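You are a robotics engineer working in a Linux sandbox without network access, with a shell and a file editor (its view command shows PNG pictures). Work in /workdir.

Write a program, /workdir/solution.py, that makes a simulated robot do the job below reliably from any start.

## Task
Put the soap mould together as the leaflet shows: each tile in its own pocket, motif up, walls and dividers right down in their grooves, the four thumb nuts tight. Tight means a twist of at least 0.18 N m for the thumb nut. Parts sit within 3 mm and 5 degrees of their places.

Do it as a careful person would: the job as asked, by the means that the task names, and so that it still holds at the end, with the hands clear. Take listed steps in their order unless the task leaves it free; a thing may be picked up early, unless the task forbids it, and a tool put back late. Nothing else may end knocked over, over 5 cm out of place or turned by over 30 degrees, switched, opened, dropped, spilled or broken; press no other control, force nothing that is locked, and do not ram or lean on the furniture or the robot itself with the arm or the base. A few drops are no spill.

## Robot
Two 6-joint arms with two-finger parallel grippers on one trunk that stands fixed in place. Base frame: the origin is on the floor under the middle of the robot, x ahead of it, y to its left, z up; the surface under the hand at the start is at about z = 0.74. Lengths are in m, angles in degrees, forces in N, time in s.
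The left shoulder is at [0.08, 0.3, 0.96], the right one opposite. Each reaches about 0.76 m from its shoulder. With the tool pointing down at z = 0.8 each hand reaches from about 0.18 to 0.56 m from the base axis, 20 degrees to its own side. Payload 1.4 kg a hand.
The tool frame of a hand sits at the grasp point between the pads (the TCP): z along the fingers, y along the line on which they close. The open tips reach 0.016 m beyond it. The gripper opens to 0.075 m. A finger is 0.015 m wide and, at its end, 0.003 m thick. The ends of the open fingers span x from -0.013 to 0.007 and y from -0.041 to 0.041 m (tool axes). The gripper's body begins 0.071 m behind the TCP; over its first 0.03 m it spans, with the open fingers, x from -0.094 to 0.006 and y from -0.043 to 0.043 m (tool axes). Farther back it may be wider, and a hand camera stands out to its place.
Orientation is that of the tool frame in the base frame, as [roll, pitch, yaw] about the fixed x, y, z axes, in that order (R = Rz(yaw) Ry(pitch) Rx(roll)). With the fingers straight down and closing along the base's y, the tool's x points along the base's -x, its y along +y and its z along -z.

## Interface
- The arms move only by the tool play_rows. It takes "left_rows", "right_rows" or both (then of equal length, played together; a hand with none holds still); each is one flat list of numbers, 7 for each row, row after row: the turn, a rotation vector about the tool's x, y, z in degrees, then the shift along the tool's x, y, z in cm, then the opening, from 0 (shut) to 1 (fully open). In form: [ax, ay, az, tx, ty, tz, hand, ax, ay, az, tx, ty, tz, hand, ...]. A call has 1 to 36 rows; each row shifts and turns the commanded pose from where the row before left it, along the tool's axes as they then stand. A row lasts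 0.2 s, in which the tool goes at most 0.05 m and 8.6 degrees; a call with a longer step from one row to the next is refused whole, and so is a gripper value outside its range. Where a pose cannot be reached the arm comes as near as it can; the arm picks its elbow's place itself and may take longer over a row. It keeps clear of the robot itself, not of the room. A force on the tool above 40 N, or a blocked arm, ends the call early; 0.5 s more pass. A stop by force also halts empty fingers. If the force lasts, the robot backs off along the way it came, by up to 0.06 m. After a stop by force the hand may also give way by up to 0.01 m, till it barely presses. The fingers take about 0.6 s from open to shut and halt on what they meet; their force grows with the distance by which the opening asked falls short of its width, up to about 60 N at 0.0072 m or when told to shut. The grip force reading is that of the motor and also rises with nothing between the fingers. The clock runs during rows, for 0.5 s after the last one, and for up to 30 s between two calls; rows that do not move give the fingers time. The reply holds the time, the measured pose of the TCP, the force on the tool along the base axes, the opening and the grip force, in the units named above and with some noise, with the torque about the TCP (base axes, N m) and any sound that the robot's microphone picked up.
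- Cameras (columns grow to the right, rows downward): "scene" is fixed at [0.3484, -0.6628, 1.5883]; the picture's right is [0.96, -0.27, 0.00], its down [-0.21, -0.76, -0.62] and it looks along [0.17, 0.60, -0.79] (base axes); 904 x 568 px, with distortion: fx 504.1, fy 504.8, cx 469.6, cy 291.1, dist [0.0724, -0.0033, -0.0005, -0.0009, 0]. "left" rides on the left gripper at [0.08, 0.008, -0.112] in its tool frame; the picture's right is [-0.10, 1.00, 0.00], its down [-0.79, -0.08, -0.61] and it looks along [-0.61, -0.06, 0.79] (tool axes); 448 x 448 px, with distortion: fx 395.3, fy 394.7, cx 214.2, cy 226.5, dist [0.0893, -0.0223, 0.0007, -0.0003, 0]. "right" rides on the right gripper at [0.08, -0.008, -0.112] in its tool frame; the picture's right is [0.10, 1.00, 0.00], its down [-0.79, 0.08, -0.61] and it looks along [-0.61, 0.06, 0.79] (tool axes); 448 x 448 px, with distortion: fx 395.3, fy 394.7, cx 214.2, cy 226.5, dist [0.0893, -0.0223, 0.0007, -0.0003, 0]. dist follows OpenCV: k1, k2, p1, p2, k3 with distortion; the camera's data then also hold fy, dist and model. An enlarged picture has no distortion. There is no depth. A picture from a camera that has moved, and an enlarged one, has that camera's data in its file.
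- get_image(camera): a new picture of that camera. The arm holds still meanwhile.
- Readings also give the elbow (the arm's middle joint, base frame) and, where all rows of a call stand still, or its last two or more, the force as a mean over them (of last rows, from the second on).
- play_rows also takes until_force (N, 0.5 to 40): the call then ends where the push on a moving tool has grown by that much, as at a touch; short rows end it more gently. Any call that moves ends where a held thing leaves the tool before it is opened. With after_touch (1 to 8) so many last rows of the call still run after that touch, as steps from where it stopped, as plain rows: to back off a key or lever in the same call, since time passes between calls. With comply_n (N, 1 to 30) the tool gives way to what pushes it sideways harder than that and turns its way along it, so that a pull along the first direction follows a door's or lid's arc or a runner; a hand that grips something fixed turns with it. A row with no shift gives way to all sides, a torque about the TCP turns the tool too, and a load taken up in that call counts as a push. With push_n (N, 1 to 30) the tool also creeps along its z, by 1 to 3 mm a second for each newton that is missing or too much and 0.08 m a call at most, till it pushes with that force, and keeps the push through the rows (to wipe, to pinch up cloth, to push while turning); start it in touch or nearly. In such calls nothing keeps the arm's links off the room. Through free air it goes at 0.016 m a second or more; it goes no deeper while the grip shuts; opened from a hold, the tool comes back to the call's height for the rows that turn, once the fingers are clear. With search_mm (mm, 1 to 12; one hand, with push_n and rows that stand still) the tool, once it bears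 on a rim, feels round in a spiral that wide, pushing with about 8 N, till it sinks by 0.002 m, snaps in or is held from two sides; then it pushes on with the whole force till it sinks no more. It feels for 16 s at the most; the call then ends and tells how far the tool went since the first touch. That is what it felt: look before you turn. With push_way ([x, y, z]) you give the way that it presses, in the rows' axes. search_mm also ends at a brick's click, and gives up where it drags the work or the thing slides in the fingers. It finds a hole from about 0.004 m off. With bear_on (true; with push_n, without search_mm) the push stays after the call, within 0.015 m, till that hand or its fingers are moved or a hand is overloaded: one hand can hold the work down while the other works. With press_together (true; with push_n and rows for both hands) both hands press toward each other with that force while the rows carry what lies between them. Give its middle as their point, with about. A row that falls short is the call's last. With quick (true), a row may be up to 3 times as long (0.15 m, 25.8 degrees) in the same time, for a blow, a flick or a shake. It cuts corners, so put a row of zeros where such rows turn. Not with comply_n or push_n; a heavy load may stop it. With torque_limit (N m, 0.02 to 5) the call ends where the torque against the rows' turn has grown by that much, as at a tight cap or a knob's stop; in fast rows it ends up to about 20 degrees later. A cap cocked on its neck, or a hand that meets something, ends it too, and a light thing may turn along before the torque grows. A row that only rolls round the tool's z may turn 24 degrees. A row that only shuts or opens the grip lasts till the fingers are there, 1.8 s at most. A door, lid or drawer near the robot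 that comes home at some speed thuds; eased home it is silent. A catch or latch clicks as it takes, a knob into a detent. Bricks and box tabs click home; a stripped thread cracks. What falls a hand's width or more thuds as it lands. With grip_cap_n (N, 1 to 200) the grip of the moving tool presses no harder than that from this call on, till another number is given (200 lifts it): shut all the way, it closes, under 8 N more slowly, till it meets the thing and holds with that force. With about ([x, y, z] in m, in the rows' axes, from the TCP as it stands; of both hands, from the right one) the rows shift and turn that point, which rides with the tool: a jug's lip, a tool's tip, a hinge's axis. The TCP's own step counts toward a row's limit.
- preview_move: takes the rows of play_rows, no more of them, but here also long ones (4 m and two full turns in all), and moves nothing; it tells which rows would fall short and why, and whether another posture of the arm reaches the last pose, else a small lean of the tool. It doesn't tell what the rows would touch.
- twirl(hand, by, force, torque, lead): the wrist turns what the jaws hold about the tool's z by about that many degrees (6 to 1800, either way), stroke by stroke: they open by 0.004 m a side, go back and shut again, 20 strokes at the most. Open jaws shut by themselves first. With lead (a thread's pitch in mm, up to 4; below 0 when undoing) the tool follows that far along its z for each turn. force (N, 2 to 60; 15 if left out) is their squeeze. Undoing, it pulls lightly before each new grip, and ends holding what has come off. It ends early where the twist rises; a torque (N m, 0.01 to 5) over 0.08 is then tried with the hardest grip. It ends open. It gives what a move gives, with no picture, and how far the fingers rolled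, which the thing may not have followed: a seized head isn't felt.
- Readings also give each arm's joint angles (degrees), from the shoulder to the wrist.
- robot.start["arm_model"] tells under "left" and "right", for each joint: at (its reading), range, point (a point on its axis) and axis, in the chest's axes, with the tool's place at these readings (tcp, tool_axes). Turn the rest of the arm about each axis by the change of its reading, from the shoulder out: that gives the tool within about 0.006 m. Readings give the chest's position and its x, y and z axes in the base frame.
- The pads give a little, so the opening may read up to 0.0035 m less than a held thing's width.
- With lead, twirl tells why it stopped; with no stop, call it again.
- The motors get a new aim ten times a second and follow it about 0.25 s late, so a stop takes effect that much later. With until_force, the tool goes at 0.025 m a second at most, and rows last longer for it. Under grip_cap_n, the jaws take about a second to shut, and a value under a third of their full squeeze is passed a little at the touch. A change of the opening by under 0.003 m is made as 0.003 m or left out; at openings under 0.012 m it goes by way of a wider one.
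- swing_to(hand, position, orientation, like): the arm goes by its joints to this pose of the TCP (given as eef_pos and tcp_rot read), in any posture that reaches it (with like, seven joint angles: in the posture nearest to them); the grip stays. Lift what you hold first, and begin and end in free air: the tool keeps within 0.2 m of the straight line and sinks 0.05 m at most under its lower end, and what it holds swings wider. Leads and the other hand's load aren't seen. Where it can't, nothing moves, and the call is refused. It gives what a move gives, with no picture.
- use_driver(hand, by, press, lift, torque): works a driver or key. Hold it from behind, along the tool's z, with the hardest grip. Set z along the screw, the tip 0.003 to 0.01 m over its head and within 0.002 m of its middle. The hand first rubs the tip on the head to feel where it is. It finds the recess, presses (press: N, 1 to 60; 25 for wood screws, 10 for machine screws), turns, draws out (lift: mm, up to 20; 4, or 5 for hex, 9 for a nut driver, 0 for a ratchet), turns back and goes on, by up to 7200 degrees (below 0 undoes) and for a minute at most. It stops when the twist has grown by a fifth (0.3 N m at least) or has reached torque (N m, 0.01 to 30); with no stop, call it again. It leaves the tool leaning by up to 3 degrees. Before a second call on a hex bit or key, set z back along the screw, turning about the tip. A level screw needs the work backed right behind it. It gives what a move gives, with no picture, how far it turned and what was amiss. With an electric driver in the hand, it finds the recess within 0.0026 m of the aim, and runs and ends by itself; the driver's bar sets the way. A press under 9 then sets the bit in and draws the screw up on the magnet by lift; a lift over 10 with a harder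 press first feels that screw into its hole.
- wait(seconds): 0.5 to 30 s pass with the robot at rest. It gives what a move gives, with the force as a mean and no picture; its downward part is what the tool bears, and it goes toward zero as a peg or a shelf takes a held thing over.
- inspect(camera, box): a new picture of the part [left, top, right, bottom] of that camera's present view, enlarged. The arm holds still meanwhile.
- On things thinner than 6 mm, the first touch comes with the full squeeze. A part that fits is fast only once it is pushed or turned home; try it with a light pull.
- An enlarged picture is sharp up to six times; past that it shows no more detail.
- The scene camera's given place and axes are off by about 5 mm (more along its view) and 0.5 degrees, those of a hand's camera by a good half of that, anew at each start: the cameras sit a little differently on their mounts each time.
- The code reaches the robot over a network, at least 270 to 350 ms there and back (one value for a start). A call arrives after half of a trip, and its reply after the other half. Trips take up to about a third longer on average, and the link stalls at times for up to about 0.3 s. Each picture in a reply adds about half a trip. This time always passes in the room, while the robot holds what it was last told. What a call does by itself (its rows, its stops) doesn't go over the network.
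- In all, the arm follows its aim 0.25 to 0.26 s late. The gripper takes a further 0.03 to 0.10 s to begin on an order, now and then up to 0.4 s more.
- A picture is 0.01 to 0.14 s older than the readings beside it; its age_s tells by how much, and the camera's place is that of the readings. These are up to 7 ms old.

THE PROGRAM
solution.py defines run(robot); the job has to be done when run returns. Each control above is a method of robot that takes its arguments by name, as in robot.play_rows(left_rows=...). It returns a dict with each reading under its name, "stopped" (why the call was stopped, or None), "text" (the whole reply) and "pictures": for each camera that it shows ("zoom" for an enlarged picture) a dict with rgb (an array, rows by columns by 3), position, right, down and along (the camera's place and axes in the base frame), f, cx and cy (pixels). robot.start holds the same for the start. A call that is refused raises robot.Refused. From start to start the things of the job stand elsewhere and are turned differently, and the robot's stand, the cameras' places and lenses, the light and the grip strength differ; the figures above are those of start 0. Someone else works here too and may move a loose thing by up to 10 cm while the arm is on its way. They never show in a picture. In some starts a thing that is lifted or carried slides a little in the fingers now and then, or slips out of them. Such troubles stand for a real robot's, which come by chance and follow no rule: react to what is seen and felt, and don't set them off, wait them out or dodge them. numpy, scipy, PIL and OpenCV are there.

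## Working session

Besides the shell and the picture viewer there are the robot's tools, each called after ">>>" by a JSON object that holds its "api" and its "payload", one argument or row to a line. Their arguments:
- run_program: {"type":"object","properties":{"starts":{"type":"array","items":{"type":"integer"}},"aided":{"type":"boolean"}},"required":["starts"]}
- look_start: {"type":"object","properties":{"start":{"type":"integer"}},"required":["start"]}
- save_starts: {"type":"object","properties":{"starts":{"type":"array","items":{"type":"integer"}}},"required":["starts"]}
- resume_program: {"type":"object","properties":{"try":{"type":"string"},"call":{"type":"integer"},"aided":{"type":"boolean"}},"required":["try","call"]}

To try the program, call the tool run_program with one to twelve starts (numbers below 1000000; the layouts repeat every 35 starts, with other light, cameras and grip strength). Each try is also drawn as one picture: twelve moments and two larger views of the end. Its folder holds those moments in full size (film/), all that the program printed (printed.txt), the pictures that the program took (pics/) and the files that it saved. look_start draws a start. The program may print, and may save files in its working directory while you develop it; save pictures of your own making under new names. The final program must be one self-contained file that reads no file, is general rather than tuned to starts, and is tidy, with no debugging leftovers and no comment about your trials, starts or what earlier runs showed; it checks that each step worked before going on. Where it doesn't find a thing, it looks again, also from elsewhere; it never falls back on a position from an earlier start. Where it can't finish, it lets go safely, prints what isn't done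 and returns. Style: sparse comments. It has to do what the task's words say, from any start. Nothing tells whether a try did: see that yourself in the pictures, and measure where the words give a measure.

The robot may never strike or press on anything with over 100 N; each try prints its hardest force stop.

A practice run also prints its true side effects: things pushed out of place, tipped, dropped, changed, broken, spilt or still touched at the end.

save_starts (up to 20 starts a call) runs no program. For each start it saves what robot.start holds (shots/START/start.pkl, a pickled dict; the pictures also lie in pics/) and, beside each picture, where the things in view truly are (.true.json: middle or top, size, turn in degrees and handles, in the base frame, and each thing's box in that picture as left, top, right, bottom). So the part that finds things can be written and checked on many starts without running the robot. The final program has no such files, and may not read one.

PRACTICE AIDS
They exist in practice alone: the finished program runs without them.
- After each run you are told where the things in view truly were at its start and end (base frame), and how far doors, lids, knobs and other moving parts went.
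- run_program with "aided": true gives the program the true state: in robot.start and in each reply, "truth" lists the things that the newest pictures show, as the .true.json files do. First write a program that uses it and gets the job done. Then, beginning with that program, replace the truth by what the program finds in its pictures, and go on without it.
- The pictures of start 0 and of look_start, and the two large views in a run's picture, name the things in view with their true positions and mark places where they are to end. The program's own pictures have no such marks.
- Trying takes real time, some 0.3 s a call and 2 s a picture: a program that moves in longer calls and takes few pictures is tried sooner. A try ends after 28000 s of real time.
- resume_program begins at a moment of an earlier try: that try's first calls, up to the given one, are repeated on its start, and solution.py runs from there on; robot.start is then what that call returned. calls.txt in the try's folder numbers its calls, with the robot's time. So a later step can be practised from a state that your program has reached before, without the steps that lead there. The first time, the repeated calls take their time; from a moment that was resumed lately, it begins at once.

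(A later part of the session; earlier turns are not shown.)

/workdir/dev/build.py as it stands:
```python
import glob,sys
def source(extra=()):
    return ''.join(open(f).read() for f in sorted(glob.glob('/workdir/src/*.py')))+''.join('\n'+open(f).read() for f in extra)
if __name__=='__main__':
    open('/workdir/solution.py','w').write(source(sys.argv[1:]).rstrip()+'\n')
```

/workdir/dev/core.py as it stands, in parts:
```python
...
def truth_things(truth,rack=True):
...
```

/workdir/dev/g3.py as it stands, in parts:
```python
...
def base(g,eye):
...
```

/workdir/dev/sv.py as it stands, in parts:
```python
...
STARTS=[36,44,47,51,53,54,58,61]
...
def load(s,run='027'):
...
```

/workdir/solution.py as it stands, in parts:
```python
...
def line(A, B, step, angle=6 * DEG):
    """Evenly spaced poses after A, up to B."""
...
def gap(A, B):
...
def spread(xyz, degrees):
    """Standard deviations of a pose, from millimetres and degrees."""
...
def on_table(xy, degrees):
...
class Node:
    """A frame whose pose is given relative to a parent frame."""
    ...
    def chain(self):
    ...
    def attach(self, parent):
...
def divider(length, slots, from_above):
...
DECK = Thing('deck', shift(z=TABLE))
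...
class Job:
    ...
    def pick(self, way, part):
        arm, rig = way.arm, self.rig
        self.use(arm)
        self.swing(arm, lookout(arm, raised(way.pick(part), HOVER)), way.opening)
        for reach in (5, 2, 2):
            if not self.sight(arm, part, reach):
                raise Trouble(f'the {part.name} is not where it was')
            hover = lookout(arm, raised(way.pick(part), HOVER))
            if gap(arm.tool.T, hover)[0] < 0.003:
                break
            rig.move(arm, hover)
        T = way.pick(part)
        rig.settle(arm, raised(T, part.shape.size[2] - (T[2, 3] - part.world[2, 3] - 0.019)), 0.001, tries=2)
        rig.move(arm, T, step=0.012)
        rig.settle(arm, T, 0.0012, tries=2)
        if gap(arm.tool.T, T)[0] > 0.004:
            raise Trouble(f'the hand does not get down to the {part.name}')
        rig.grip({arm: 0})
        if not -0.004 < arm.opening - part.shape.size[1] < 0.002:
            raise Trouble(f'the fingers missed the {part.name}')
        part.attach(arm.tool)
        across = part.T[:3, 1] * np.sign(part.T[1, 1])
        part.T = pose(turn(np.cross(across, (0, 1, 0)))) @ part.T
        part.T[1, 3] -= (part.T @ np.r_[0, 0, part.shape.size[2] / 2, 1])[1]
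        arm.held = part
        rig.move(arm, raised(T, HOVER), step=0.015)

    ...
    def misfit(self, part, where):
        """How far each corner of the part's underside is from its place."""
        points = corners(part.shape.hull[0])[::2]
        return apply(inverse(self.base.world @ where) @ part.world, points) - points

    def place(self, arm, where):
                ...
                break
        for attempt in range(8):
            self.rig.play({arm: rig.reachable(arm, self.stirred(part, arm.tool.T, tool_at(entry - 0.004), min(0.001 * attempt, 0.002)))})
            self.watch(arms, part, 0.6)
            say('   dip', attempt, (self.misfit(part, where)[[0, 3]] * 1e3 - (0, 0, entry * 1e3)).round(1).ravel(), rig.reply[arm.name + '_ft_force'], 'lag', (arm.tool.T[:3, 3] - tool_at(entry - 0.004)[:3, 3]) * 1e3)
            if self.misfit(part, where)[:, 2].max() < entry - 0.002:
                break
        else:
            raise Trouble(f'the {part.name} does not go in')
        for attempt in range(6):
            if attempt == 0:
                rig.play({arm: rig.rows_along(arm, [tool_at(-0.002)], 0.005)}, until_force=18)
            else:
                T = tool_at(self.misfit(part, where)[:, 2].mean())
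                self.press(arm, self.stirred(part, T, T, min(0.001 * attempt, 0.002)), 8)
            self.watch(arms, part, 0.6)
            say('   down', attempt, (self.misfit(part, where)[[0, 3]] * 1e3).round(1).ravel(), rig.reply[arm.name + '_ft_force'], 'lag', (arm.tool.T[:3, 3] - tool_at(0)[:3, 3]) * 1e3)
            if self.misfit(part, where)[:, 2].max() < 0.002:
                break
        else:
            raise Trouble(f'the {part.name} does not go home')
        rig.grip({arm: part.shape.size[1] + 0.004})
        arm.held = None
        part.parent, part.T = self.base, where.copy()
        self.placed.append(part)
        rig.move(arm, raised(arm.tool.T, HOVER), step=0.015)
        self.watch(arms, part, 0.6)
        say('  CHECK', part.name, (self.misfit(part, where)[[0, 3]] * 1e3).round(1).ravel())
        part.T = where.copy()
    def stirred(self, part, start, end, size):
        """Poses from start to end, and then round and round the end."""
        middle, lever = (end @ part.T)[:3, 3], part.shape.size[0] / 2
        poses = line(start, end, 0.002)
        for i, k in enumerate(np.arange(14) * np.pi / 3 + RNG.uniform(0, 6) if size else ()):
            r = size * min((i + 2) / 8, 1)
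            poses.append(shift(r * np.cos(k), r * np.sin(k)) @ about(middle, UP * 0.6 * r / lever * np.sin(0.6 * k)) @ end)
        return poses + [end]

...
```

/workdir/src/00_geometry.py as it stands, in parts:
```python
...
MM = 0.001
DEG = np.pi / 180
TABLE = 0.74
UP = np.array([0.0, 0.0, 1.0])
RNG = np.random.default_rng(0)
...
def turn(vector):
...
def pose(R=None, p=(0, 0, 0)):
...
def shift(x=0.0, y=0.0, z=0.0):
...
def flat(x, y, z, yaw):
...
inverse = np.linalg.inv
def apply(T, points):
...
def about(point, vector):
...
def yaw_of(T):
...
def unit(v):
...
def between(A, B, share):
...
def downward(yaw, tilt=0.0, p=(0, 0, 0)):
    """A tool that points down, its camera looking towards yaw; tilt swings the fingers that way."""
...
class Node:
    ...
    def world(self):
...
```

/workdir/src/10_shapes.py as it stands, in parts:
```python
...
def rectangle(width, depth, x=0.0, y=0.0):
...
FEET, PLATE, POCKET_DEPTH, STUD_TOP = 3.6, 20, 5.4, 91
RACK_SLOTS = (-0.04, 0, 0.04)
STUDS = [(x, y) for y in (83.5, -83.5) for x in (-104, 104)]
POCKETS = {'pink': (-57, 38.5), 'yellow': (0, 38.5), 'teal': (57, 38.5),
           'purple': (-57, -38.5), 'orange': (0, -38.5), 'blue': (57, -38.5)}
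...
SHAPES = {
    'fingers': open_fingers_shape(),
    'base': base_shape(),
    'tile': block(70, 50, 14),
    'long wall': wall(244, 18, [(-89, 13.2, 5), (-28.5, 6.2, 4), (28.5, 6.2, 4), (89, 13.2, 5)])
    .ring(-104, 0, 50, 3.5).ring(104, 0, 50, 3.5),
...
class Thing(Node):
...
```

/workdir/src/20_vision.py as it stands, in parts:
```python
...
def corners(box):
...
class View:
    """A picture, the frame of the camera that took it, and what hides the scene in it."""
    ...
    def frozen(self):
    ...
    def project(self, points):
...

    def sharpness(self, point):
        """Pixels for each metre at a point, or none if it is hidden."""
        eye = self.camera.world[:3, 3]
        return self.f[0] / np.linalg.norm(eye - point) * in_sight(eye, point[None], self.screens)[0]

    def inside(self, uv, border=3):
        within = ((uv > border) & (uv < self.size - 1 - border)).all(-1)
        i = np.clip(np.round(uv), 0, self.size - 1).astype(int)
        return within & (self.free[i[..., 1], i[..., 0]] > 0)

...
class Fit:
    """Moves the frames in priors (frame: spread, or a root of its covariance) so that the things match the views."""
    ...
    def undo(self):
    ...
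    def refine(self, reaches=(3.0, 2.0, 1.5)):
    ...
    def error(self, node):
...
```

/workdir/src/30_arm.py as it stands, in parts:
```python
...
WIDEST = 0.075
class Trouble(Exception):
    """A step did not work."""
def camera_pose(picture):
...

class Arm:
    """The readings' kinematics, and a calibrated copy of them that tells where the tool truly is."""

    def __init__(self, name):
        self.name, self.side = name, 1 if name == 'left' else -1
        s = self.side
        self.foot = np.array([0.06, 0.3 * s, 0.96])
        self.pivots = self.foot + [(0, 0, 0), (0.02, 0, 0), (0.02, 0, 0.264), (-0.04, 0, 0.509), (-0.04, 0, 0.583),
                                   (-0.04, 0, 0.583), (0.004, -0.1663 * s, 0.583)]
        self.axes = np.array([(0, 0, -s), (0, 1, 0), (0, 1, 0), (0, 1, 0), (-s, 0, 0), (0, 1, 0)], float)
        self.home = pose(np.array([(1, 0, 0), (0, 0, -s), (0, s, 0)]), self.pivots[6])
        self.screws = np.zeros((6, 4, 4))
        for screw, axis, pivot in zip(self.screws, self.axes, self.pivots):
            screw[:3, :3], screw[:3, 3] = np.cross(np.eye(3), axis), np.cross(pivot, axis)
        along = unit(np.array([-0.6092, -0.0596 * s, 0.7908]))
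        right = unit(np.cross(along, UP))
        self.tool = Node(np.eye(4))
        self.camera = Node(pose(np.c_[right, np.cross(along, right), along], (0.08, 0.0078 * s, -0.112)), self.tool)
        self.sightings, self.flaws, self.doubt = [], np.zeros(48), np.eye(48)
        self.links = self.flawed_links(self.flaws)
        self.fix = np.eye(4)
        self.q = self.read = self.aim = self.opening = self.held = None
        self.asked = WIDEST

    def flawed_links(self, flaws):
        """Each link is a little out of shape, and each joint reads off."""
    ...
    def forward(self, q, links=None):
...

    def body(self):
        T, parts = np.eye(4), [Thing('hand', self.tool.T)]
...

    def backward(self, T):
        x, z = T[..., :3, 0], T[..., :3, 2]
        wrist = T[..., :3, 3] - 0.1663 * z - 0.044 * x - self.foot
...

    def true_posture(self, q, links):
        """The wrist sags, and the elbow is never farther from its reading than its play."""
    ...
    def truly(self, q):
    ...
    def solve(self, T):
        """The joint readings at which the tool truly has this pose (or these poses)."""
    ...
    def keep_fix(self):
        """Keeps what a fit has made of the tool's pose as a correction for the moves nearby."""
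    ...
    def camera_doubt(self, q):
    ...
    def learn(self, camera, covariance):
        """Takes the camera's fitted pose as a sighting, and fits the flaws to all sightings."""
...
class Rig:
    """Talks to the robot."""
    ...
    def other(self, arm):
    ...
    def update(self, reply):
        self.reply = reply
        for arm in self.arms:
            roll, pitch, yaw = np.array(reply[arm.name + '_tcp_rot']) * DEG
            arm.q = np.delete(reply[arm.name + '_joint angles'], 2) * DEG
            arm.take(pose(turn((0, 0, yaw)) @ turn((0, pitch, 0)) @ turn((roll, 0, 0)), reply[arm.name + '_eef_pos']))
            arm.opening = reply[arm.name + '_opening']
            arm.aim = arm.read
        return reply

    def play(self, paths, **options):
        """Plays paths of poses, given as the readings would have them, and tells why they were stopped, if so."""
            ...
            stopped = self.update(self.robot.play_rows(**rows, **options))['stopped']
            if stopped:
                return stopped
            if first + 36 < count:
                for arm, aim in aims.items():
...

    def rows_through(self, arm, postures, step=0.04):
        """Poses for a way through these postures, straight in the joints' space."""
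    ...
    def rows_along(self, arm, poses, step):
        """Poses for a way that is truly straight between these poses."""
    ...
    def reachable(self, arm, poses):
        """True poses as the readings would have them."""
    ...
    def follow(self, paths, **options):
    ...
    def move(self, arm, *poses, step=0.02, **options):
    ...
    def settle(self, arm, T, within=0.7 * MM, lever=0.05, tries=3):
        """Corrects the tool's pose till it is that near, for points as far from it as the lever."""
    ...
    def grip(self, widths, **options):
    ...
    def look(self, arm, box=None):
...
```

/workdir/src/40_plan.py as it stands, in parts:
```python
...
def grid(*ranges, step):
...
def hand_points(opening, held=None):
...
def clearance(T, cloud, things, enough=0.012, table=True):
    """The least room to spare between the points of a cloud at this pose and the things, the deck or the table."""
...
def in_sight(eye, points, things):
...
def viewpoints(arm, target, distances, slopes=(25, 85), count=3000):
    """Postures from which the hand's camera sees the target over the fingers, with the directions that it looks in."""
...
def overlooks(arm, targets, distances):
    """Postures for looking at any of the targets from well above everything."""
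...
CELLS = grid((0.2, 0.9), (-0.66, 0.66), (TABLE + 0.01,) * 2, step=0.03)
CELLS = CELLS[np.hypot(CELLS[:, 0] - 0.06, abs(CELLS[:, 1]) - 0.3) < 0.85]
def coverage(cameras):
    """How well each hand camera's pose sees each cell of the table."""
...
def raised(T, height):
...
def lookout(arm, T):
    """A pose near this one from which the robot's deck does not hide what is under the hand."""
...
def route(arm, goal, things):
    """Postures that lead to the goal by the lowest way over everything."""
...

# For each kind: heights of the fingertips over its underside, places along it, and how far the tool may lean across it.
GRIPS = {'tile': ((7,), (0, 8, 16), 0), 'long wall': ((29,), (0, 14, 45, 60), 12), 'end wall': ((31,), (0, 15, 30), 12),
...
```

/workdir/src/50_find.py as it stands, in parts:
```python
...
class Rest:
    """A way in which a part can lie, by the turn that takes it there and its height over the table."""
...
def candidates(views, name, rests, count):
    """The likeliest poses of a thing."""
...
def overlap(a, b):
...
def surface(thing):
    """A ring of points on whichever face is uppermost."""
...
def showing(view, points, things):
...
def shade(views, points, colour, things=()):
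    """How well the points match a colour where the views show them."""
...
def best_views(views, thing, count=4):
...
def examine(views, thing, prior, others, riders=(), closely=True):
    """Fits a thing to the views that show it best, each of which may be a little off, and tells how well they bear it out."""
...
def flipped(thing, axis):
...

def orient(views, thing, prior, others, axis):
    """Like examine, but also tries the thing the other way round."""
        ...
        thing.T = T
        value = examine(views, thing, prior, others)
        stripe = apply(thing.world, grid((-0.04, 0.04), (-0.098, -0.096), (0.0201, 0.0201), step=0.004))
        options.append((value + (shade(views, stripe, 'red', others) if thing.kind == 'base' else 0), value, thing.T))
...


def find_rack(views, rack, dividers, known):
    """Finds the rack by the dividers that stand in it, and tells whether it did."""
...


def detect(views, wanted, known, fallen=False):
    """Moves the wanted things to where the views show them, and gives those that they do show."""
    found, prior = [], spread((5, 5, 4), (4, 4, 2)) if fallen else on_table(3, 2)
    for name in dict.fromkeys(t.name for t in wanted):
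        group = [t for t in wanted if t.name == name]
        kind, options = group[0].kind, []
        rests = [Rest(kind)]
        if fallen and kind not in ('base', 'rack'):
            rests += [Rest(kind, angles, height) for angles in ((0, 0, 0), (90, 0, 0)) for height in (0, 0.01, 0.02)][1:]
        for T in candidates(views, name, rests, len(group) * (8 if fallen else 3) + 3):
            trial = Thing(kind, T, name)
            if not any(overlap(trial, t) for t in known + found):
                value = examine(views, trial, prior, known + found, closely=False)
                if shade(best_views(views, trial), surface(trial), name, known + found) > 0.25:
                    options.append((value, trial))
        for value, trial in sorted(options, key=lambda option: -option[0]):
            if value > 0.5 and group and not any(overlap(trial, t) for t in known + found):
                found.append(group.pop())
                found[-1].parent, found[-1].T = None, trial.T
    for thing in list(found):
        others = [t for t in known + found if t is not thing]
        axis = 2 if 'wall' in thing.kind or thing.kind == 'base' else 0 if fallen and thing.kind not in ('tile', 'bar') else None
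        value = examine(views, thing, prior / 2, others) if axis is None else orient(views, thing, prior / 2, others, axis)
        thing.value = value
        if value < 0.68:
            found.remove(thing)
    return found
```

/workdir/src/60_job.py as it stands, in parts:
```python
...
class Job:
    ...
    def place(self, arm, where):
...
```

```bash
cd /workdir && cp -r src src_bak1 && python - <<'EOF'
s=open('src/40_plan.py').read()
head=s[:s.index("# For each kind: heights of the fingertips")]
tail='''# ---------------------------------------------------------------- taking parts and giving them to their places

# For each kind: the fingertips' height over its underside, their places along it, and how far the tool may lean across it.
GRIPS = {'tile': (7, (0, 8, 16), 0), 'long wall': (29, (0, 14, 45, 60), 12), 'end wall': (31, (0, 15, 30), 12),
         'long divider': (33, (0, 14, 45), 4), 'cross divider': (33, (18, 32, 45), 4), 'bar': (2, (0, 15, 30, 50), 0),
         'nut': (3.2, (0,), 0)}
# How far a part travels straight down into its place.
ENTRY = {'tile': 0.0054, 'long wall': 0.071, 'end wall': 0.05, 'long divider': 0.05, 'cross divider': 0.05, 'bar': 0.021,
         'nut': 0.0046}
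HOVER = 0.03
TIPS = corners([(-0.005, 0.0065), (-0.0024, 0.0024), (0.0155, 0.0155)])


def tip_pose(yaw, tilt, point, depth=0.0):
    """The tool's pose with the fingers, that far up from their tips, over a point and their lowest corner at its height."""
    T = downward(yaw, tilt)
    T[:3, 3] = np.array(point) - np.r_[apply(T, TIPS.mean(0) - UP * depth)[:2], apply(T, TIPS)[:, 2].min()]
    return T


def stance(thing):
    """The frame under the middle of a thing as it lies, and its size in that frame."""
    W, size = thing.world, thing.shape.size
    up = 1 if abs(W[2, 1]) > abs(W[2, 2]) else 2
    z = W[:3, up] * np.sign(W[2, up])
    return pose(np.c_[W[:3, 0], np.cross(z, W[:3, 0]), z], apply(W, UP * size[2] / 2) - z * size[up] / 2), size[[0, 3 - up, up]]


def upright(thing):
    return thing.world[2, 2] > 0.71


@functools.lru_cache(maxsize=None)
def grasps_of(kind, height):
    """Poses of the tool in the frame under a part, and how bad each is."""
    places = sorted({side * place for place in GRIPS[kind][1] for side in (1, -1)})
    yaws, tilts = (range(0, 360, 20), range(-15, 36, 10)) if kind == 'nut' else ((0, 180), range(-25, 46, 5))
    options = list(itertools.product(yaws, tilts, places))
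    depth, scale = 0.006 * (kind == 'nut'), 12 if kind == 'tile' else 25
    poses = [tip_pose(yaw * DEG, tilt * DEG, (place * MM, 0, height * MM), depth) for yaw, tilt, place in options]
    return np.array(poses), np.array([((tilt - 5) / 20) ** 2 + (place / scale) ** 2 for _, tilt, place in options])


def strain(arm, poses, rise):
    """How awkward it is for the arm to be at these poses and that much above them."""
    q = arm.solve(np.array([poses, raised(poses, rise)]))
    ease = arm.ease(q).min(0)
    return np.where(ease > 0, (np.maximum(20 * DEG - ease, 0) / (10 * DEG)) ** 2 + ((q[0, ..., 4] - np.pi / 2) / 0.9) ** 2, np.inf)


def leaning(W, grasps, lean):
    return W @ about(UP * 0.04, (lean, 0, 0)) @ grasps


class Plan:
    def __init__(self, arm, part, grasp, lean, width, opening, goal, least, cost):
        self.arm, self.part, self.grasp, self.lean, self.width, self.opening = arm, part, grasp, lean, width, opening
        self.goal, self.least, self.cost = goal, least, cost

    def pick(self):
        return leaning(self.part.world, self.grasp, self.lean)


def plans(arm, part, things, goals=None, entry=0.0, at=None, offered=False):
    """Ways to take a part, where it lies or as it is offered upright, and to put it at one of the goals; the likeliest first."""
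    lying = Thing(part.kind, np.eye(4) if offered else part.world if at is None else at)
    F, (_, width, height) = stance(lying)
    tips, _, most = GRIPS[part.kind] if upright(lying) else (np.interp(height / MM, (5, 18, 50), (1, 6, 33)), 0, 0)
    grasps, cost = grasps_of(part.kind, tips)
    grasps = inverse(lying.world) @ F @ grasps
    others = [t for t in things if t is not part]
    leans = np.linspace(-most, most, 5 if most else 1) * DEG
    picking = np.array([(a / (4 * DEG)) ** 2 + (0 * cost if offered else strain(arm, leaning(lying.world, grasps, a), HOVER))
                        for a in leans])
    total = (cost + picking.min(0))[None]
    if goals is not None and total.min() < np.inf:
        total = total + np.array([strain(arm, goal @ grasps, entry + 0.008) for goal in goals])

    @functools.lru_cache(maxsize=None)
    def take(g):
        T, options = leaning(lying.world, grasps[g], leans[picking[:, g].argmin()]), []
        if offered:
            return 1, min(width + 0.022, WIDEST)
        if clearance(arm.forward(arm.solve(T)), hand_points(width + 0.018), [], table=False) < 0:
            return -1, 0
        for spare in (0.018, 0.011, 0.006):
            opening = min(width + spare, WIDEST)
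            if clearance(T, hand_points(opening + 0.02), [lying], table=False) < 0.001 or clearance(T, hand_points(opening), []) < 0:
                break
            options.append((min(clearance(T, hand_points(opening), others, table=False), spare / 2 - 0.0005), opening))
            if options[-1][0] > 0.005:
                break
        return max(options, default=(-1, 0))

    for k, g in zip(*np.unravel_index(np.argsort(total, None)[:min(np.isfinite(total).sum(), 600)], total.shape)):
        room, opening = take(g)
        if room > 0.0003:
            goal = None if goals is None else goals[k]
            there = 1 if goals is None else clearance(goal @ grasps[g], hand_points(width + 0.003), others, table=False)
            if there > 0:
                crowding = (max(0.005 - room, 0) / 0.002) ** 2 + (max(0.003 - there, 0) / 0.0015) ** 2
                yield Plan(arm, part, grasps[g], leans[picking[:, g].argmin()], width, opening, goal, total[k, g], total[k, g] + crowding)


def plan(*arguments, **options):
    """The best of those ways, or None."""
    best = None
    for way in plans(*arguments, **options):
        if best and way.least > best.cost - 0.3:
            break
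        best = way if not best or way.cost < best.cost else best
    return best


def handover(giver, taker, part, things, goals, entry):
    """A way for one hand to take a part as it lies, one for the other hand to take it over, and the part's pose meanwhile."""
    gives = list(itertools.islice(plans(giver, part, things), 40))
    takes = list(itertools.islice(plans(taker, part, things, goals, entry, offered=True), 60)) if gives else []
    meetings = np.array([pose(turn(unit(RNG.normal(size=3)) * np.pi * RNG.random() ** 0.4), p) @ shift(z=-part.shape.size[2] / 2)
                         for p in RNG.uniform((0.32, -0.12, TABLE + 0.17), (0.52, 0.12, TABLE + 0.3), (2500, 3))])

    @functools.lru_cache(maxsize=None)
    def ease(way):
        return way.arm.ease(way.arm.solve([meetings @ way.grasp, meetings @ way.grasp @ shift(z=-0.05)])).min(0)

    tried = 0
    for give, take in sorted(itertools.product(gives, takes), key=lambda pair: pair[0].cost + pair[1].cost):
        hand = hand_things(give.grasp, give.width) + hand_things(give.grasp, give.opening)
        if min(clearance(shift(z=9) @ take.grasp, hand_points(w), [Thing(t.kind, shift(z=9) @ t.T) for t in hand])
               for w in (take.width, take.opening)) < 0.003:
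            continue
        both = np.minimum(ease(give), ease(take))
        for i in np.argsort(-both)[:20]:
            if both[i] > 8 * DEG and all(
                    clearance(meetings[i] @ a.grasp, hand_points(a.opening), things + b.arm.limbs(b.arm.solve(meetings[i] @ b.grasp))) > 0.01
                    for a, b in ((give, take), (take, give))):
                return give, take, meetings[i]
        tried += 1
        if tried == 15:
            break
    return None


class Slot:
    """A place in the base's frame: what goes there, and the poses that it may have."""

    def __init__(self, name, x, y, z, *yaws):
        self.name, self.kind = name, 'tile' if name in POCKETS else name
        self.poses = [flat(x * MM, y * MM, z * MM, yaw * DEG) for yaw in yaws]
        self.part, self.tight = None, False


NUT_SEAT = (PLATE + 60) * MM


def leaflet():
    return [
        [Slot(colour, x, y, PLATE - POCKET_DEPTH, 90, -90) for colour, (x, y) in sorted(POCKETS.items(), key=lambda p: abs(p[1][0]))],
        [Slot('long wall', 0, y, PLATE, 180 * (y > 0)) for y in (83.5, -83.5)],
        [Slot('end wall', x, 0, PLATE, np.sign(x) * 90) for x in (89, -89)],
        [Slot('long divider', 0, 0, PLATE, 0, 180)],
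        [Slot('cross divider', x, 0, PLATE, 90, -90) for x in (28.5, -28.5)],
        [Slot('bar', x, 0, PLATE + 50, 90, -90) for x in (104, -104)],
        [Slot('nut', x, y, STUD_TOP - ENTRY['nut'] / MM, *range(0, 360, 20)) for x, y in STUDS],
    ]


def nut_pose(nut, yaw, tilt):
    return tip_pose(yaw, tilt, nut.world[:3, 3] + UP * GRIPS['nut'][0] * MM, 0.006)


def strokes(arms, nut):
    """The arm and the tilt that turn a nut farthest in one stroke, and the headings at which a stroke begins and ends."""
    options = []
    for arm, tilt in itertools.product(arms, np.array([0, 8, 15, 22, 30, 36]) * DEG):
        yaws = np.angle(planar(nut.world)[0] - complex(*arm.foot[:2])) + np.arange(150, -150, -3) * DEG
        good = arm.ease(arm.solve([nut_pose(nut, yaw, tilt) for yaw in yaws])) > 4 * DEG
        for fine, run in itertools.groupby(zip(good, yaws), lambda pair: pair[0]):
            run = [yaw for _, yaw in run]
            options += [(run[0] - run[-1] - 1.5 * tilt, arm, tilt, run[0], run[-1])] * int(fine and len(run) > 10)
    if not options:
        raise Trouble('no hand can turn a nut there')
    return max(options, key=lambda option: option[0])[1:]


# ---------------------------------------------------------------- moving things about on the table (places are complex numbers)

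def planar(T):
    return complex(T[0, 3], T[1, 3]), yaw_of(T)


def footprint(thing):
    F, size = stance(thing)
    return apply(F, grid((-size[0] / 2, size[0] / 2), (-size[1] / 2, size[1] / 2), (0, 0), step=0.012))[:, :2] @ (1, 1j)


def gaps(size, spots, yaws, things):
    """The gaps between each thing and a rectangle at each of these places."""
    rows = np.zeros((len(things), len(spots)))
    for row, thing in zip(rows, things):
        local = (footprint(thing) - spots[:, None]) * np.exp(-1j * (yaws + 0 * spots.real))[:, None]
        row[:] = np.hypot(np.maximum(abs(local.real) - size[0] / 2, 0), np.maximum(abs(local.imag) - size[1] / 2, 0)).min(1)
    return rows


def border(things):
    """The outline, anticlockwise, of the part of the table that is known to be there because things lie on it."""
    points = np.concatenate([footprint(t) for t in things])
    return cv2.convexHull(np.c_[points.real, points.imag].astype(np.float32))[:, 0] @ (1, 1j)


def overhang(outline, size, spots, yaws):
    ends = spots[:, None] + np.exp(1j * (yaws + 0 * spots.real))[:, None] * (np.array(rectangle(*size[:2])) @ (1, 1j))
    sides = np.roll(outline, -1) - outline
    return -((ends[..., None] - outline) * np.conj(sides) / abs(sides)).imag.min((1, 2))


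def remoteness(arm, kind, spots, yaws):
    """How far out the arm has to reach for a part: it can lean the tool along the part, but not across it."""
    steps = np.array([0, 0.03, -0.03] if kind == 'nut' else [0, 0.05, -0.05, 0.11, -0.11])[:, None]
    spots = spots - complex(*arm.foot[:2])
    along = spots / abs(spots) if kind == 'nut' else np.exp(1j * yaws)
    return (abs(spots + steps * along) + 0.2 * abs(steps)).min(0)


def awkwardness(arms, kind, spots, yaws, limit=0.485):
    return (np.maximum(np.min([remoteness(arm, kind, spots, yaws) for arm in arms], 0) - limit, 0) / 0.02) ** 2


def base_target(base, needs, things, outline):
    """A place for the base at which the arms reach all the open slots, and the things that are in the way there."""
    here, yaw = planar(base.world)
    spots = np.r_[here, RNG.uniform((0.38, -0.09), (0.56, 0.09), (2500, 2)) @ (1, 1j)]
    yaws = yaw + np.r_[0, RNG.uniform(-1, 1, 2500)]
    cost = 4 * (spots != here) + abs(spots - here) / 0.1 + abs(yaws - yaw) / 0.5
    cost += (np.maximum(overhang(outline, base.shape.size, spots, yaws) - 0.012, 0) / 0.003) ** 2
    cost += (np.maximum(0.42 - spots.real, 0) / 0.015) ** 2
    for arms, slot in needs:
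        offset, angle = planar(slot.poses[0])
        cost += awkwardness(arms, slot.kind, spots + offset * np.exp(1j * yaws), yaws + angle)
    best = np.r_[0, np.argsort(cost)[:1000]]
    spots, yaws, cost = spots[best], yaws[best], cost[best]
    room = np.array([gaps(base.shape.size, here + s * (spots - here), yaw + s * (yaws - yaw), things) for s in np.linspace(0, 1, 9)])
    nuts = np.array([t.kind == 'nut' for t in things], bool)[:, None]
    blocking = (room.min(0) < np.minimum(0.01, room[0] - 0.003)) | (room[-1] < np.minimum(np.where(nuts, 0.03, 0.014), room[0] - 0.003))
    price = np.array([{'nut': 2, 'tile': 3, 'bar': 8, 'end wall': 15, 'long wall': 15}.get(t.kind, 1e4) for t in things])
    i = (cost + price @ blocking).argmin()
    return flat(spots[i].real, spots[i].imag, TABLE, yaws[i]), [t for t, b in zip(things, blocking[:, i]) if b]


def base_drag(arms, base, target, studs, things):
    """For each hand a stud to pinch and the tool's pose there, such that together they can take the base to the target."""
    path = np.array([between(base.world, target, s) for s in np.linspace(0, 1, 5)])
    attitudes = list(itertools.product(np.arange(-60, 61, 15) * DEG, np.arange(0, 46, 7.5) * DEG))
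    options = {arm: [] for arm in arms}
    for arm, stud in itertools.product(arms, studs):
        poses = np.array([[tip_pose(yaw, tilt, apply(B, stud), 0.007) for yaw, tilt in attitudes] for B in path])
        cost = strain(arm, poses, HOVER).max(0) + [(tilt / 0.4) ** 2 + (yaw + 0.15 * arm.side) ** 2 for yaw, tilt in attitudes]
        for i in np.argsort(cost)[:12]:
            if cost[i] < np.inf and all(clearance(T, hand_points(0.026), things + [Thing('base', B)]) > 0.002 for T, B in zip(poses[:, i], path)):
                options[arm].append((cost[i], stud, poses[:, i]))
    for pair in sorted(itertools.product(*options.values()), key=lambda pair: pair[0][0] + pair[1][0]):
        (_, one, left), (_, other, right) = pair
        if one is not other and all(clearance(A, hand_points(0.026), hand_things(B, 0.026), 0.03) > 0.025 for A, B in zip(left, right)):
            return {arm: (stud, poses[0]) for arm, (_, stud, poses) in zip(arms, pair)}
    return None


def free_places(part, things, outline, cost_of):
    """Poses on the table for a part as it lies, with room round them; the cheapest first."""
    F, size = stance(part)
    spots, yaws = RNG.uniform((0.25, -0.58), (0.58, 0.58), (3000, 2)) @ (1, 1j), RNG.uniform(-np.pi, np.pi, 3000)
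    cost = cost_of(spots, yaws) + abs(spots - planar(F)[0]) / 0.15 + (np.maximum(0.31 - spots.real, 0) / 0.03) ** 2
    cost += (np.maximum(overhang(outline, size, spots, yaws) - 0.005, 0) / 0.004) ** 2
    others = [t for t in things if t is not part]
    wanted = np.array([0.06 if t.kind == 'base' else 0.04 if stance(t)[1][2] > 0.03 else 0.025 for t in others])[:, None]
    room = gaps(size, spots, yaws, others)
    cost += np.where(room.min(0) > 0.012, ((np.maximum(1 - room / wanted, 0) / 0.2) ** 2).max(0), np.inf)
    return [flat(spots[i].real, spots[i].imag, TABLE, yaws[i]) @ inverse(F) @ part.world for i in np.argsort(cost)[:40] if cost[i] < 50]


def touching(arm, points, count=2500):
    """Poses in which the shut fingertips' lowest corner is at one of the points."""
    spots = RNG.choice(points, count)
    azimuth, tilt, roll = RNG.uniform((-0.7, 0, -2), (0.7, 0.95, 2), (count, 3)).T
    azimuth += np.arctan2(*(spots - arm.foot).T[1::-1])
    poses = np.array([downward(a, t) @ flat(0, 0, 0, r) for a, t, r in zip(azimuth, tilt, roll)])
    tips = poses[:, :3, :3] @ TIPS.T
    poses[:, :3, 3] = spots - tips[np.arange(count), :, tips[:, 2].argmin(1)]
    return poses, tilt


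def slide_plan(arm, thing, riders, things, outline, cost_of):
    """A touch with shut fingers and a straight move that lowers the cost. A rack with dividers is pulled by the nearest one."""
    F, size = stance(thing)
    here, yaw = planar(F)
    others = [t for t in things if t is not thing and t not in riders]
    moves = RNG.uniform(0.02, 0.24, 1500) * np.exp(2j * np.pi * RNG.random(1500))
    if riders:
        back = F[:3, 1] * np.sign(F[:3, 1] @ (F[:3, 3] - arm.foot))
        first = min(riders, key=lambda t: t.world[:3, 3] @ back)
        points = [F[:3, 3] + back * ((first.world[:3, 3] - F[:3, 3]) @ back + d) + UP * 0.041 + F[:3, 0] * 0.01 * s
                  for d in (0.016, 0.02, 0.024) for s in (-1, 0, 1)]
        moves = abs(moves) * complex(*-back[:2]) * np.exp(0.1j * np.angle(moves))
        size = SHAPES['long divider'].size[0], size[1]
    else:
        a, b = size[:2] / 2 - np.minimum(size[:2] / 2, (0.022, 0.01))
        points = apply(F, grid((-a, a), (-b, b), (size[2],) * 2, step=0.007))
    moves = np.r_[0, moves]
    room = np.array([gaps(size, here + s * moves, yaw, others) for s in np.linspace(0, 1, 9)])
    cost = cost_of(moves) + abs(moves) / 0.15 + (np.maximum(0.03 - room[-1].min(0), 0) / 0.01) ** 2
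    beyond = overhang(outline, size, here + moves, yaw)
    cost[(room.min(0) < np.minimum(0.012, room[0] - 0.002)).any(0) | (beyond > max(beyond[0], 0) + 0.02)] = np.inf
    poses, tilt = touching(arm, points)
    effort = (tilt / 0.35) ** 2 + (abs(poses[:, :2, 3] @ (1, 1j) - here) / 0.06) ** 2
    start = strain(arm, poses, HOVER)
    cloud, touches = hand_points(0), []
    for i in np.argsort(start + effort)[:min(np.isfinite(start).sum(), 400)]:
        if len(touches) < 60 and clearance(raised(poses[i], 0.003), cloud, things) > (0.003 if riders else 0.001):
            touches.append(i)
    for k in np.argsort(cost)[:250] if touches else ():
        if cost[k] > 0.8 * cost[0] - 0.5:
            break
        ways = np.array([shift(s * moves[k].real, s * moves[k].imag) @ poses[touches] for s in (0.33, 0.67, 1)])
        total = np.maximum(strain(arm, ways, HOVER).max(0), start[touches]) + effort[touches]
        for i in np.argsort(total)[:min(np.isfinite(total).sum(), 5)]:
            if all(clearance(T, cloud, others, table=False) > 0.004 for T in ways[:, i]):
                return inverse(thing.world) @ poses[touches[i]], shift(moves[k].real, moves[k].imag)
    return None

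'''
open('src/40_plan.py','w').write(head+tail)

s=open('src/30_arm.py').read()
old=s[s.index("    def body(self):"):s.index("    def backward(self, T):")]
new='''    def limbs(self, q):
        T, parts = np.eye(4), []
        for kind, screw, angle in zip((None, 'upper arm', 'forearm', 'wrist'), self.screws, self.true_posture(q, self.links)):
            T = T @ (np.eye(4) + np.sin(angle) * screw + (1 - np.cos(angle)) * screw @ screw)
            parts += [Thing(kind, T @ shift(*self.foot))] if kind else []
        return parts

    def body(self):
        return self.limbs(self.q) + hand_things(self.tool.T, self.opening)

'''
s=s.replace(old,new)
s=s.replace('''class Arm:
    """The readings''','''def hand_things(T, opening):
    return [Thing('hand', T)] + [Thing('finger', T @ np.diag([1, side, 1, 1]) @ shift(y=opening / 2)) for side in (1, -1)]


class Arm:
    """The readings''')
open('src/30_arm.py','w').write(s)
EOF
grep -h "play .* w " runs/0{16,17,18,19,20,21}_*/printed.txt | sed 's/.* w //' | sort -n | uniq -c; grep -h "thumb nut" -r runs/027_start*/ --include=*.txt | head -3; python - <<'EOF'
import sys; sys.path.insert(0,'/workdir/dev')
from sv import *
for s in STARTS:
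    o=pickle.load(open(f'/workdir/runs/027_start{s}/log.pkl','rb')); T=truth_things(o['truth'])
    print(s,s%35,T[0].kind,[t.T[:2,3].round(3).tolist() for t in T if t.kind in('nut','base')],len(T))
EOF
```

```text
     16 4.0
     32 11.5
     11 11.6
      7 17.6
     21 17.8
      3 48.7
      4 48.8
      6 49.0
      1 49.2
36 1 base [[0.468, -0.07]] 17
44 9 base [[0.482, -0.015], [0.263, 0.057]] 18
47 12 base [[0.567, -0.09], [0.336, 0.09]] 18
51 16 base [[0.483, -0.148]] 17
53 18 base [[0.541, 0.032], [0.371, 0.136], [0.386, 0.058]] 19
54 19 base [[0.688, -0.014]] 17
58 23 base [[0.454, -0.108]] 17
61 26 base [[0.602, 0.016], [0.399, 0.118], [0.407, -0.037]] 19
```

```bash
cd /workdir && cat > src/60_job.py <<'EOF'
# ---------------------------------------------------------------- what is known of the table, and how the hands look at it

def bump(point, width):
    return np.exp(-0.5 * ((CELLS[:, :2] - point[:2]) ** 2).sum(1) / width ** 2)


def sliding(thing, mm, degrees):
    """A prior for a thing that may have slid and turned; one that lies on others may also have tilted."""
    loose = 0.0 if grounded(thing) else 0.6
    s = spread((mm, mm, loose * mm), (loose * degrees, loose * degrees, degrees))
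    return (np.kron(np.eye(2), thing.world[:3, :3].T) * s)[:, s > 0]


def grounded(thing):
    F = stance(thing)[0]
    return abs(F[2, 3] - TABLE) < 0.003 and F[2, 2] > 0.997


class Lookout:
    def __init__(self, robot):
        self.rig = Rig(robot)
        self.steps = leaflet()
        self.slots = sum(self.steps, [])
        self.base, self.rack = Thing('base', np.eye(4)), Thing('rack', np.eye(4))
        self.parts = [Thing(slot.kind, np.eye(4), slot.name) for slot in self.slots]
        for part, y in zip([p for p in self.parts if 'divider' in p.kind], RACK_SLOTS):
            part.parent, part.T = self.rack, shift(y=y, z=0.006)
        self.things, self.alarm, self.outline, self.rack_home = [], None, None, None

    def around(self, *but):
        return [t for t in self.things if t not in but]

    def riders(self, thing):
        return [t for t in self.parts if t.parent is thing]

    def loose(self):
        return [t for t in self.parts if t in self.things and t.parent in (None, self.rack)]

    def lost(self):
        return [t for t in (self.base, self.rack, *self.parts) if t not in self.things and t.parent is None]

    def lose(self, thing):
        for part in [thing] + self.riders(thing) * (thing is self.rack):
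            part.attach(None)
            self.things = self.around(part, *self.riders(part) * (part is self.base))
        self.alarm = thing.world[:3, 3]

    def obstacles(self, arm):
        return self.around(arm.held) + self.rig.other(arm).body()

    def swing(self, arm, T, opening=None):
        goal = arm.solve(T) if np.ndim(T) == 2 else T
        if arm.ease(goal) < -6 * DEG:
            raise Trouble(f'the {arm.name} arm cannot reach there')
        if opening is not None and not arm.held:
            arm.asked = opening
        self.rig.follow({arm: self.rig.rows_through(arm, route(arm, goal, self.obstacles(arm)) or [goal])})
        arm.fix = np.eye(4)
        arm.take(arm.read)

    def park(self, arm, outwards=40):
        rest = np.array([-outwards, 12, 92, 76, 90, 0]) * DEG
        if abs(arm.q - rest).max() > 5 * DEG:
            self.swing(arm, rest)

    def use(self, arm):
        self.park(self.rig.other(arm))

    def find_mount(self, arm):
        """Finds how the camera sits on the hand from the open fingers in its picture."""
        self.rig.grip({arm: WIDEST})
        fingers = Thing('fingers', np.eye(4), parent=arm.tool)
        fit = Fit([View(self.rig.picture(arm.name), arm.camera)], [fingers], {arm.camera: spread(3, 0.25)}, spacing=3)
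        if fit.search(count=6000).search(count=300).refine().support()[0] < 0.55:
            fit.undo()

    def spot_base(self):
        """Finds the base in the scene camera's picture, moving the arms if they hide it."""
        rig, best = self.rig, (0, None)
        wide = View(rig.robot.start['pictures']['scene'], rig.scene)
        uv = wide.project(grid((0.3, 0.8), (-0.25, 0.25), (TABLE, TABLE), step=0.5))
        half = min(max(np.ptp(uv, axis=0) / wide.size), 1) * wide.size / 2
        middle = np.clip(uv.mean(0), half, wide.size - half)
        self.park(rig.left)
        for outwards in (40, 75, -10, -50):
            self.park(rig.right, outwards)
            picture = rig.picture('scene', np.r_[middle - half, middle + half])
            view = View(picture, Node(camera_pose(picture)), rig.left.body() + rig.right.body(), spread((3, 3, 12), 0.3))
            value = find_base([view], self.base, [], []) * len(showing(view, surface(self.base), [])) / 24
            best = max(best, (value, self.base.T), key=lambda option: option[0])
            if value > 0.75:
                break
        if best[0] < 0.4:
            raise Trouble('the base is nowhere to be seen')
        self.base.T, self.things = best[1], [self.base]

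    def calibrate(self, arm):
        """Learns where the hand truly is from pictures of the base, and gives those pictures."""
        self.use(arm)
        arm.forget()
        postures = overlooks(arm, apply(self.base.world, grid((-0.04, 0.04), (-0.04, 0.04), (0.02, 0.02), step=0.02)), (0.22, 0.44))[:150]
        views = []
        for _ in range(min(16, len(postures))):
            if len(views) < 2:
                worth = 0.1 * RNG.random(len(postures)) - (arm.truly(postures) @ arm.camera.T)[:, 2, 2]
            else:
                worth = np.linalg.slogdet(arm.camera_doubt(postures))[1] - 0.3 * abs(postures - arm.q).max(1)
            self.swing(arm, postures[worth.argmax()], WIDEST)
            postures = np.delete(postures, worth.argmax(), 0)
            view = self.rig.look(arm).frozen()
            fit = Fit([view], [self.base], {view.camera: np.linalg.cholesky(arm.camera_doubt(arm.q))})
            support, points = fit.search(count=20000 if len(views) < 3 else 4000).search(count=300).refine().support()
            if support > 0.68 and points > 60:
                arm.learn(view.camera.T, fit.error(view.camera))
                views.append(view)
            if len(views) == 6:
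                break
        if len(views) < 4:
            raise Trouble(f'the {arm.name} camera does not make out the base')
        return views

    def prepare(self):
        for arm in self.rig.arms:
            self.find_mount(arm)
        self.spot_base()
        for arm in self.rig.arms:
            views = self.calibrate(arm)
        orient(views, self.base, on_table(0.3, 0.1), [], 2)
        DECK.T = shift(*np.mean([apply(arm.links[0], arm.foot) - arm.foot for arm in self.rig.arms], 0)[:2], TABLE)
        self.search()
        self.outline, self.rack_home = border(self.things), self.rack.T if self.rack in self.things else None

    def scan(self, wanted, count):
        """Pictures from the free hands of the cells that are most wanted; lowers the want for those seen."""
        pool, rows = [], []
        for arm in [arm for arm in self.rig.arms if not arm.held]:
            weight = wanted * np.clip(0.6 + 5 * arm.side * CELLS[:, 1], 0.01, 1)
            postures = overlooks(arm, RNG.choice(CELLS, 500, p=weight / weight.sum()), (0.25, 0.5))[:400]
            pool += [(arm, q, C[:3, 3]) for q, C in zip(postures, arm.truly(postures) @ arm.camera.T)]
            rows.append(coverage(arm.truly(postures) @ arm.camera.T))
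        seen, eyes, chosen, views = np.vstack(rows), np.array([eye for *_, eye in pool]), [], []
        for _ in range(count if pool else 0):
            best = (seen @ wanted).argmax()
            chosen.append(pool[best])
            wanted *= 1 - 0.7 * seen[best]
            seen[np.linalg.norm(eyes - eyes[best], axis=1) < 0.06] *= 0.5
        for arm, q, _ in sorted(chosen, key=lambda c: (c[0].side, c[1][0])):
            self.use(arm)
            self.swing(arm, q, WIDEST)
            views.append(self.rig.look(arm).frozen())
        return views

    def review(self, views):
        """Gives up the things that these views should show and do not."""
        for thing in [t for t in self.things if t.parent is None]:
            others = self.around(thing, *self.riders(thing))
            clear = [v for v in views if len(showing(v, surface(thing), others)) >= 18]
            if clear and thing in self.things:
                before = thing.T
                if examine(clear, thing, sliding(thing, 3, 2), others, self.riders(thing)) < 0.6:
                    thing.T = before
                    self.lose(thing)

    def recognise(self, views, fallen, least):
        """Looks for the lost things in these views; gives the places of those that fewer than the least number show."""
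        base, rack, doubtful = self.base, self.rack, []
        if base in self.lost() and find_base(views, base, self.riders(base), self.things) > 0.68:
            self.things += [base] + self.riders(base)
        if rack in self.lost() and self.riders(rack) and find_rack(views, rack, self.riders(rack), self.things):
            self.things += [rack] + self.riders(rack)
        for thing in detect(views, [t for t in self.lost() if t is not base and not self.riders(t)], self.things, fallen):
            if sum(len(showing(v, surface(thing), self.things)) >= 8 for v in views) < least:
                doubtful.append(thing.world[:3, 3])
            else:
                self.things.append(thing)
        for part in self.loose():
            if 'divider' in part.kind and upright(part) and rack in self.things and gap(part.world, rack.world)[0] < 0.06:
                part.attach(rack)
        return doubtful

    def search(self):
        """Looks over the table, first round the spot where something happened, till everything is found."""
        spot, views = self.alarm, []
        wanted = np.ones(len(CELLS)) if spot is None else bump(spot, 0.08)
        for turn_, count in enumerate((12, 3, 3, 4, 4) if spot is None else (3, 3, 4, 6, 6)):
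            views = (views + self.scan(wanted, count))[-20:]
            if spot is not None:
                self.review(views[-count:])
            doubtful = self.recognise(views, spot is not None or turn_ > 2, 2 if turn_ < 3 else 1)
            self.alarm = None
            if not self.lost():
                return
            near_deck = bump(np.array([0.26, 0]), 0.13) * any(t.kind == 'nut' for t in self.lost())
            wanted = wanted / wanted.max() * (1 + 4 * near_deck) + sum(bump(point, 0.05) for point in doubtful)
            wanted += 0 if spot is None else 0.5 * bump(self.lost()[0].world[:3, 3], 0.12 + 0.1 * turn_)

    def sight(self, arm, thing, reach=5):
        """Fits a thing and its neighbours to a new picture from this hand."""
        F, size = stance(thing)
        near = [t for t in self.things if t.parent is None]
        near = [t for t, room in zip(near, gaps(size, np.array([planar(F)[0]]), planar(F)[1], near)) if room < 0.07]
        main = thing.chain()[-1]
        priors = {t: sliding(t, reach, 0.6 * reach) if t is main else sliding(t, 3, 1.5) for t in near}
        priors.update({t: spread((3, 0.3, 0), (1, 0, 0)) for t in self.riders(self.rack) if self.rack in near})
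        priors[arm.tool] = spread(1.5, 0.3)
        view = self.rig.look(arm)
        fit = Fit([view], near + [r for t in near for r in self.riders(t)], priors, self.things)
        fit.search([main, arm.tool], [main] + self.riders(main))
        for t in priors:
            if t not in (main, arm.tool):
                fit.search([t], [t] + self.riders(t), 500)
        support, points = fit.refine().support(thing)
        gone = [t for t in near if fit.support(t)[0] < 0.25 and len(showing(view, surface(t), self.around(t))) > 15
                and shade([view], surface(t), t.name, self.around(t)) < 0.15]
        gone += [thing] * int(support < 0.55 or points < 12)
        if gone:
            fit.undo()
            for t in gone:
                self.lose(t)
            raise Trouble(f'the {gone[-1].name} is not where it was')
        arm.keep_fix()

    def observe(self, arm, goal, part):
        """Brings this hand's camera to where it sees the ends of the part go into their places."""
        length, _, height = part.shape.size
        entry = ENTRY[part.kind]
        points = apply(goal, grid((-length / 2, length / 2), (0, 0), (max(entry, height) + 0.002, entry + height), step=length / 6))
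        postures, ways = viewpoints(arm, points.mean(0), max(0.2, 0.06 + 0.85 * length) + np.array([0, 0.14]), (20, 60))
        cameras = arm.truly(postures) @ arm.camera.T
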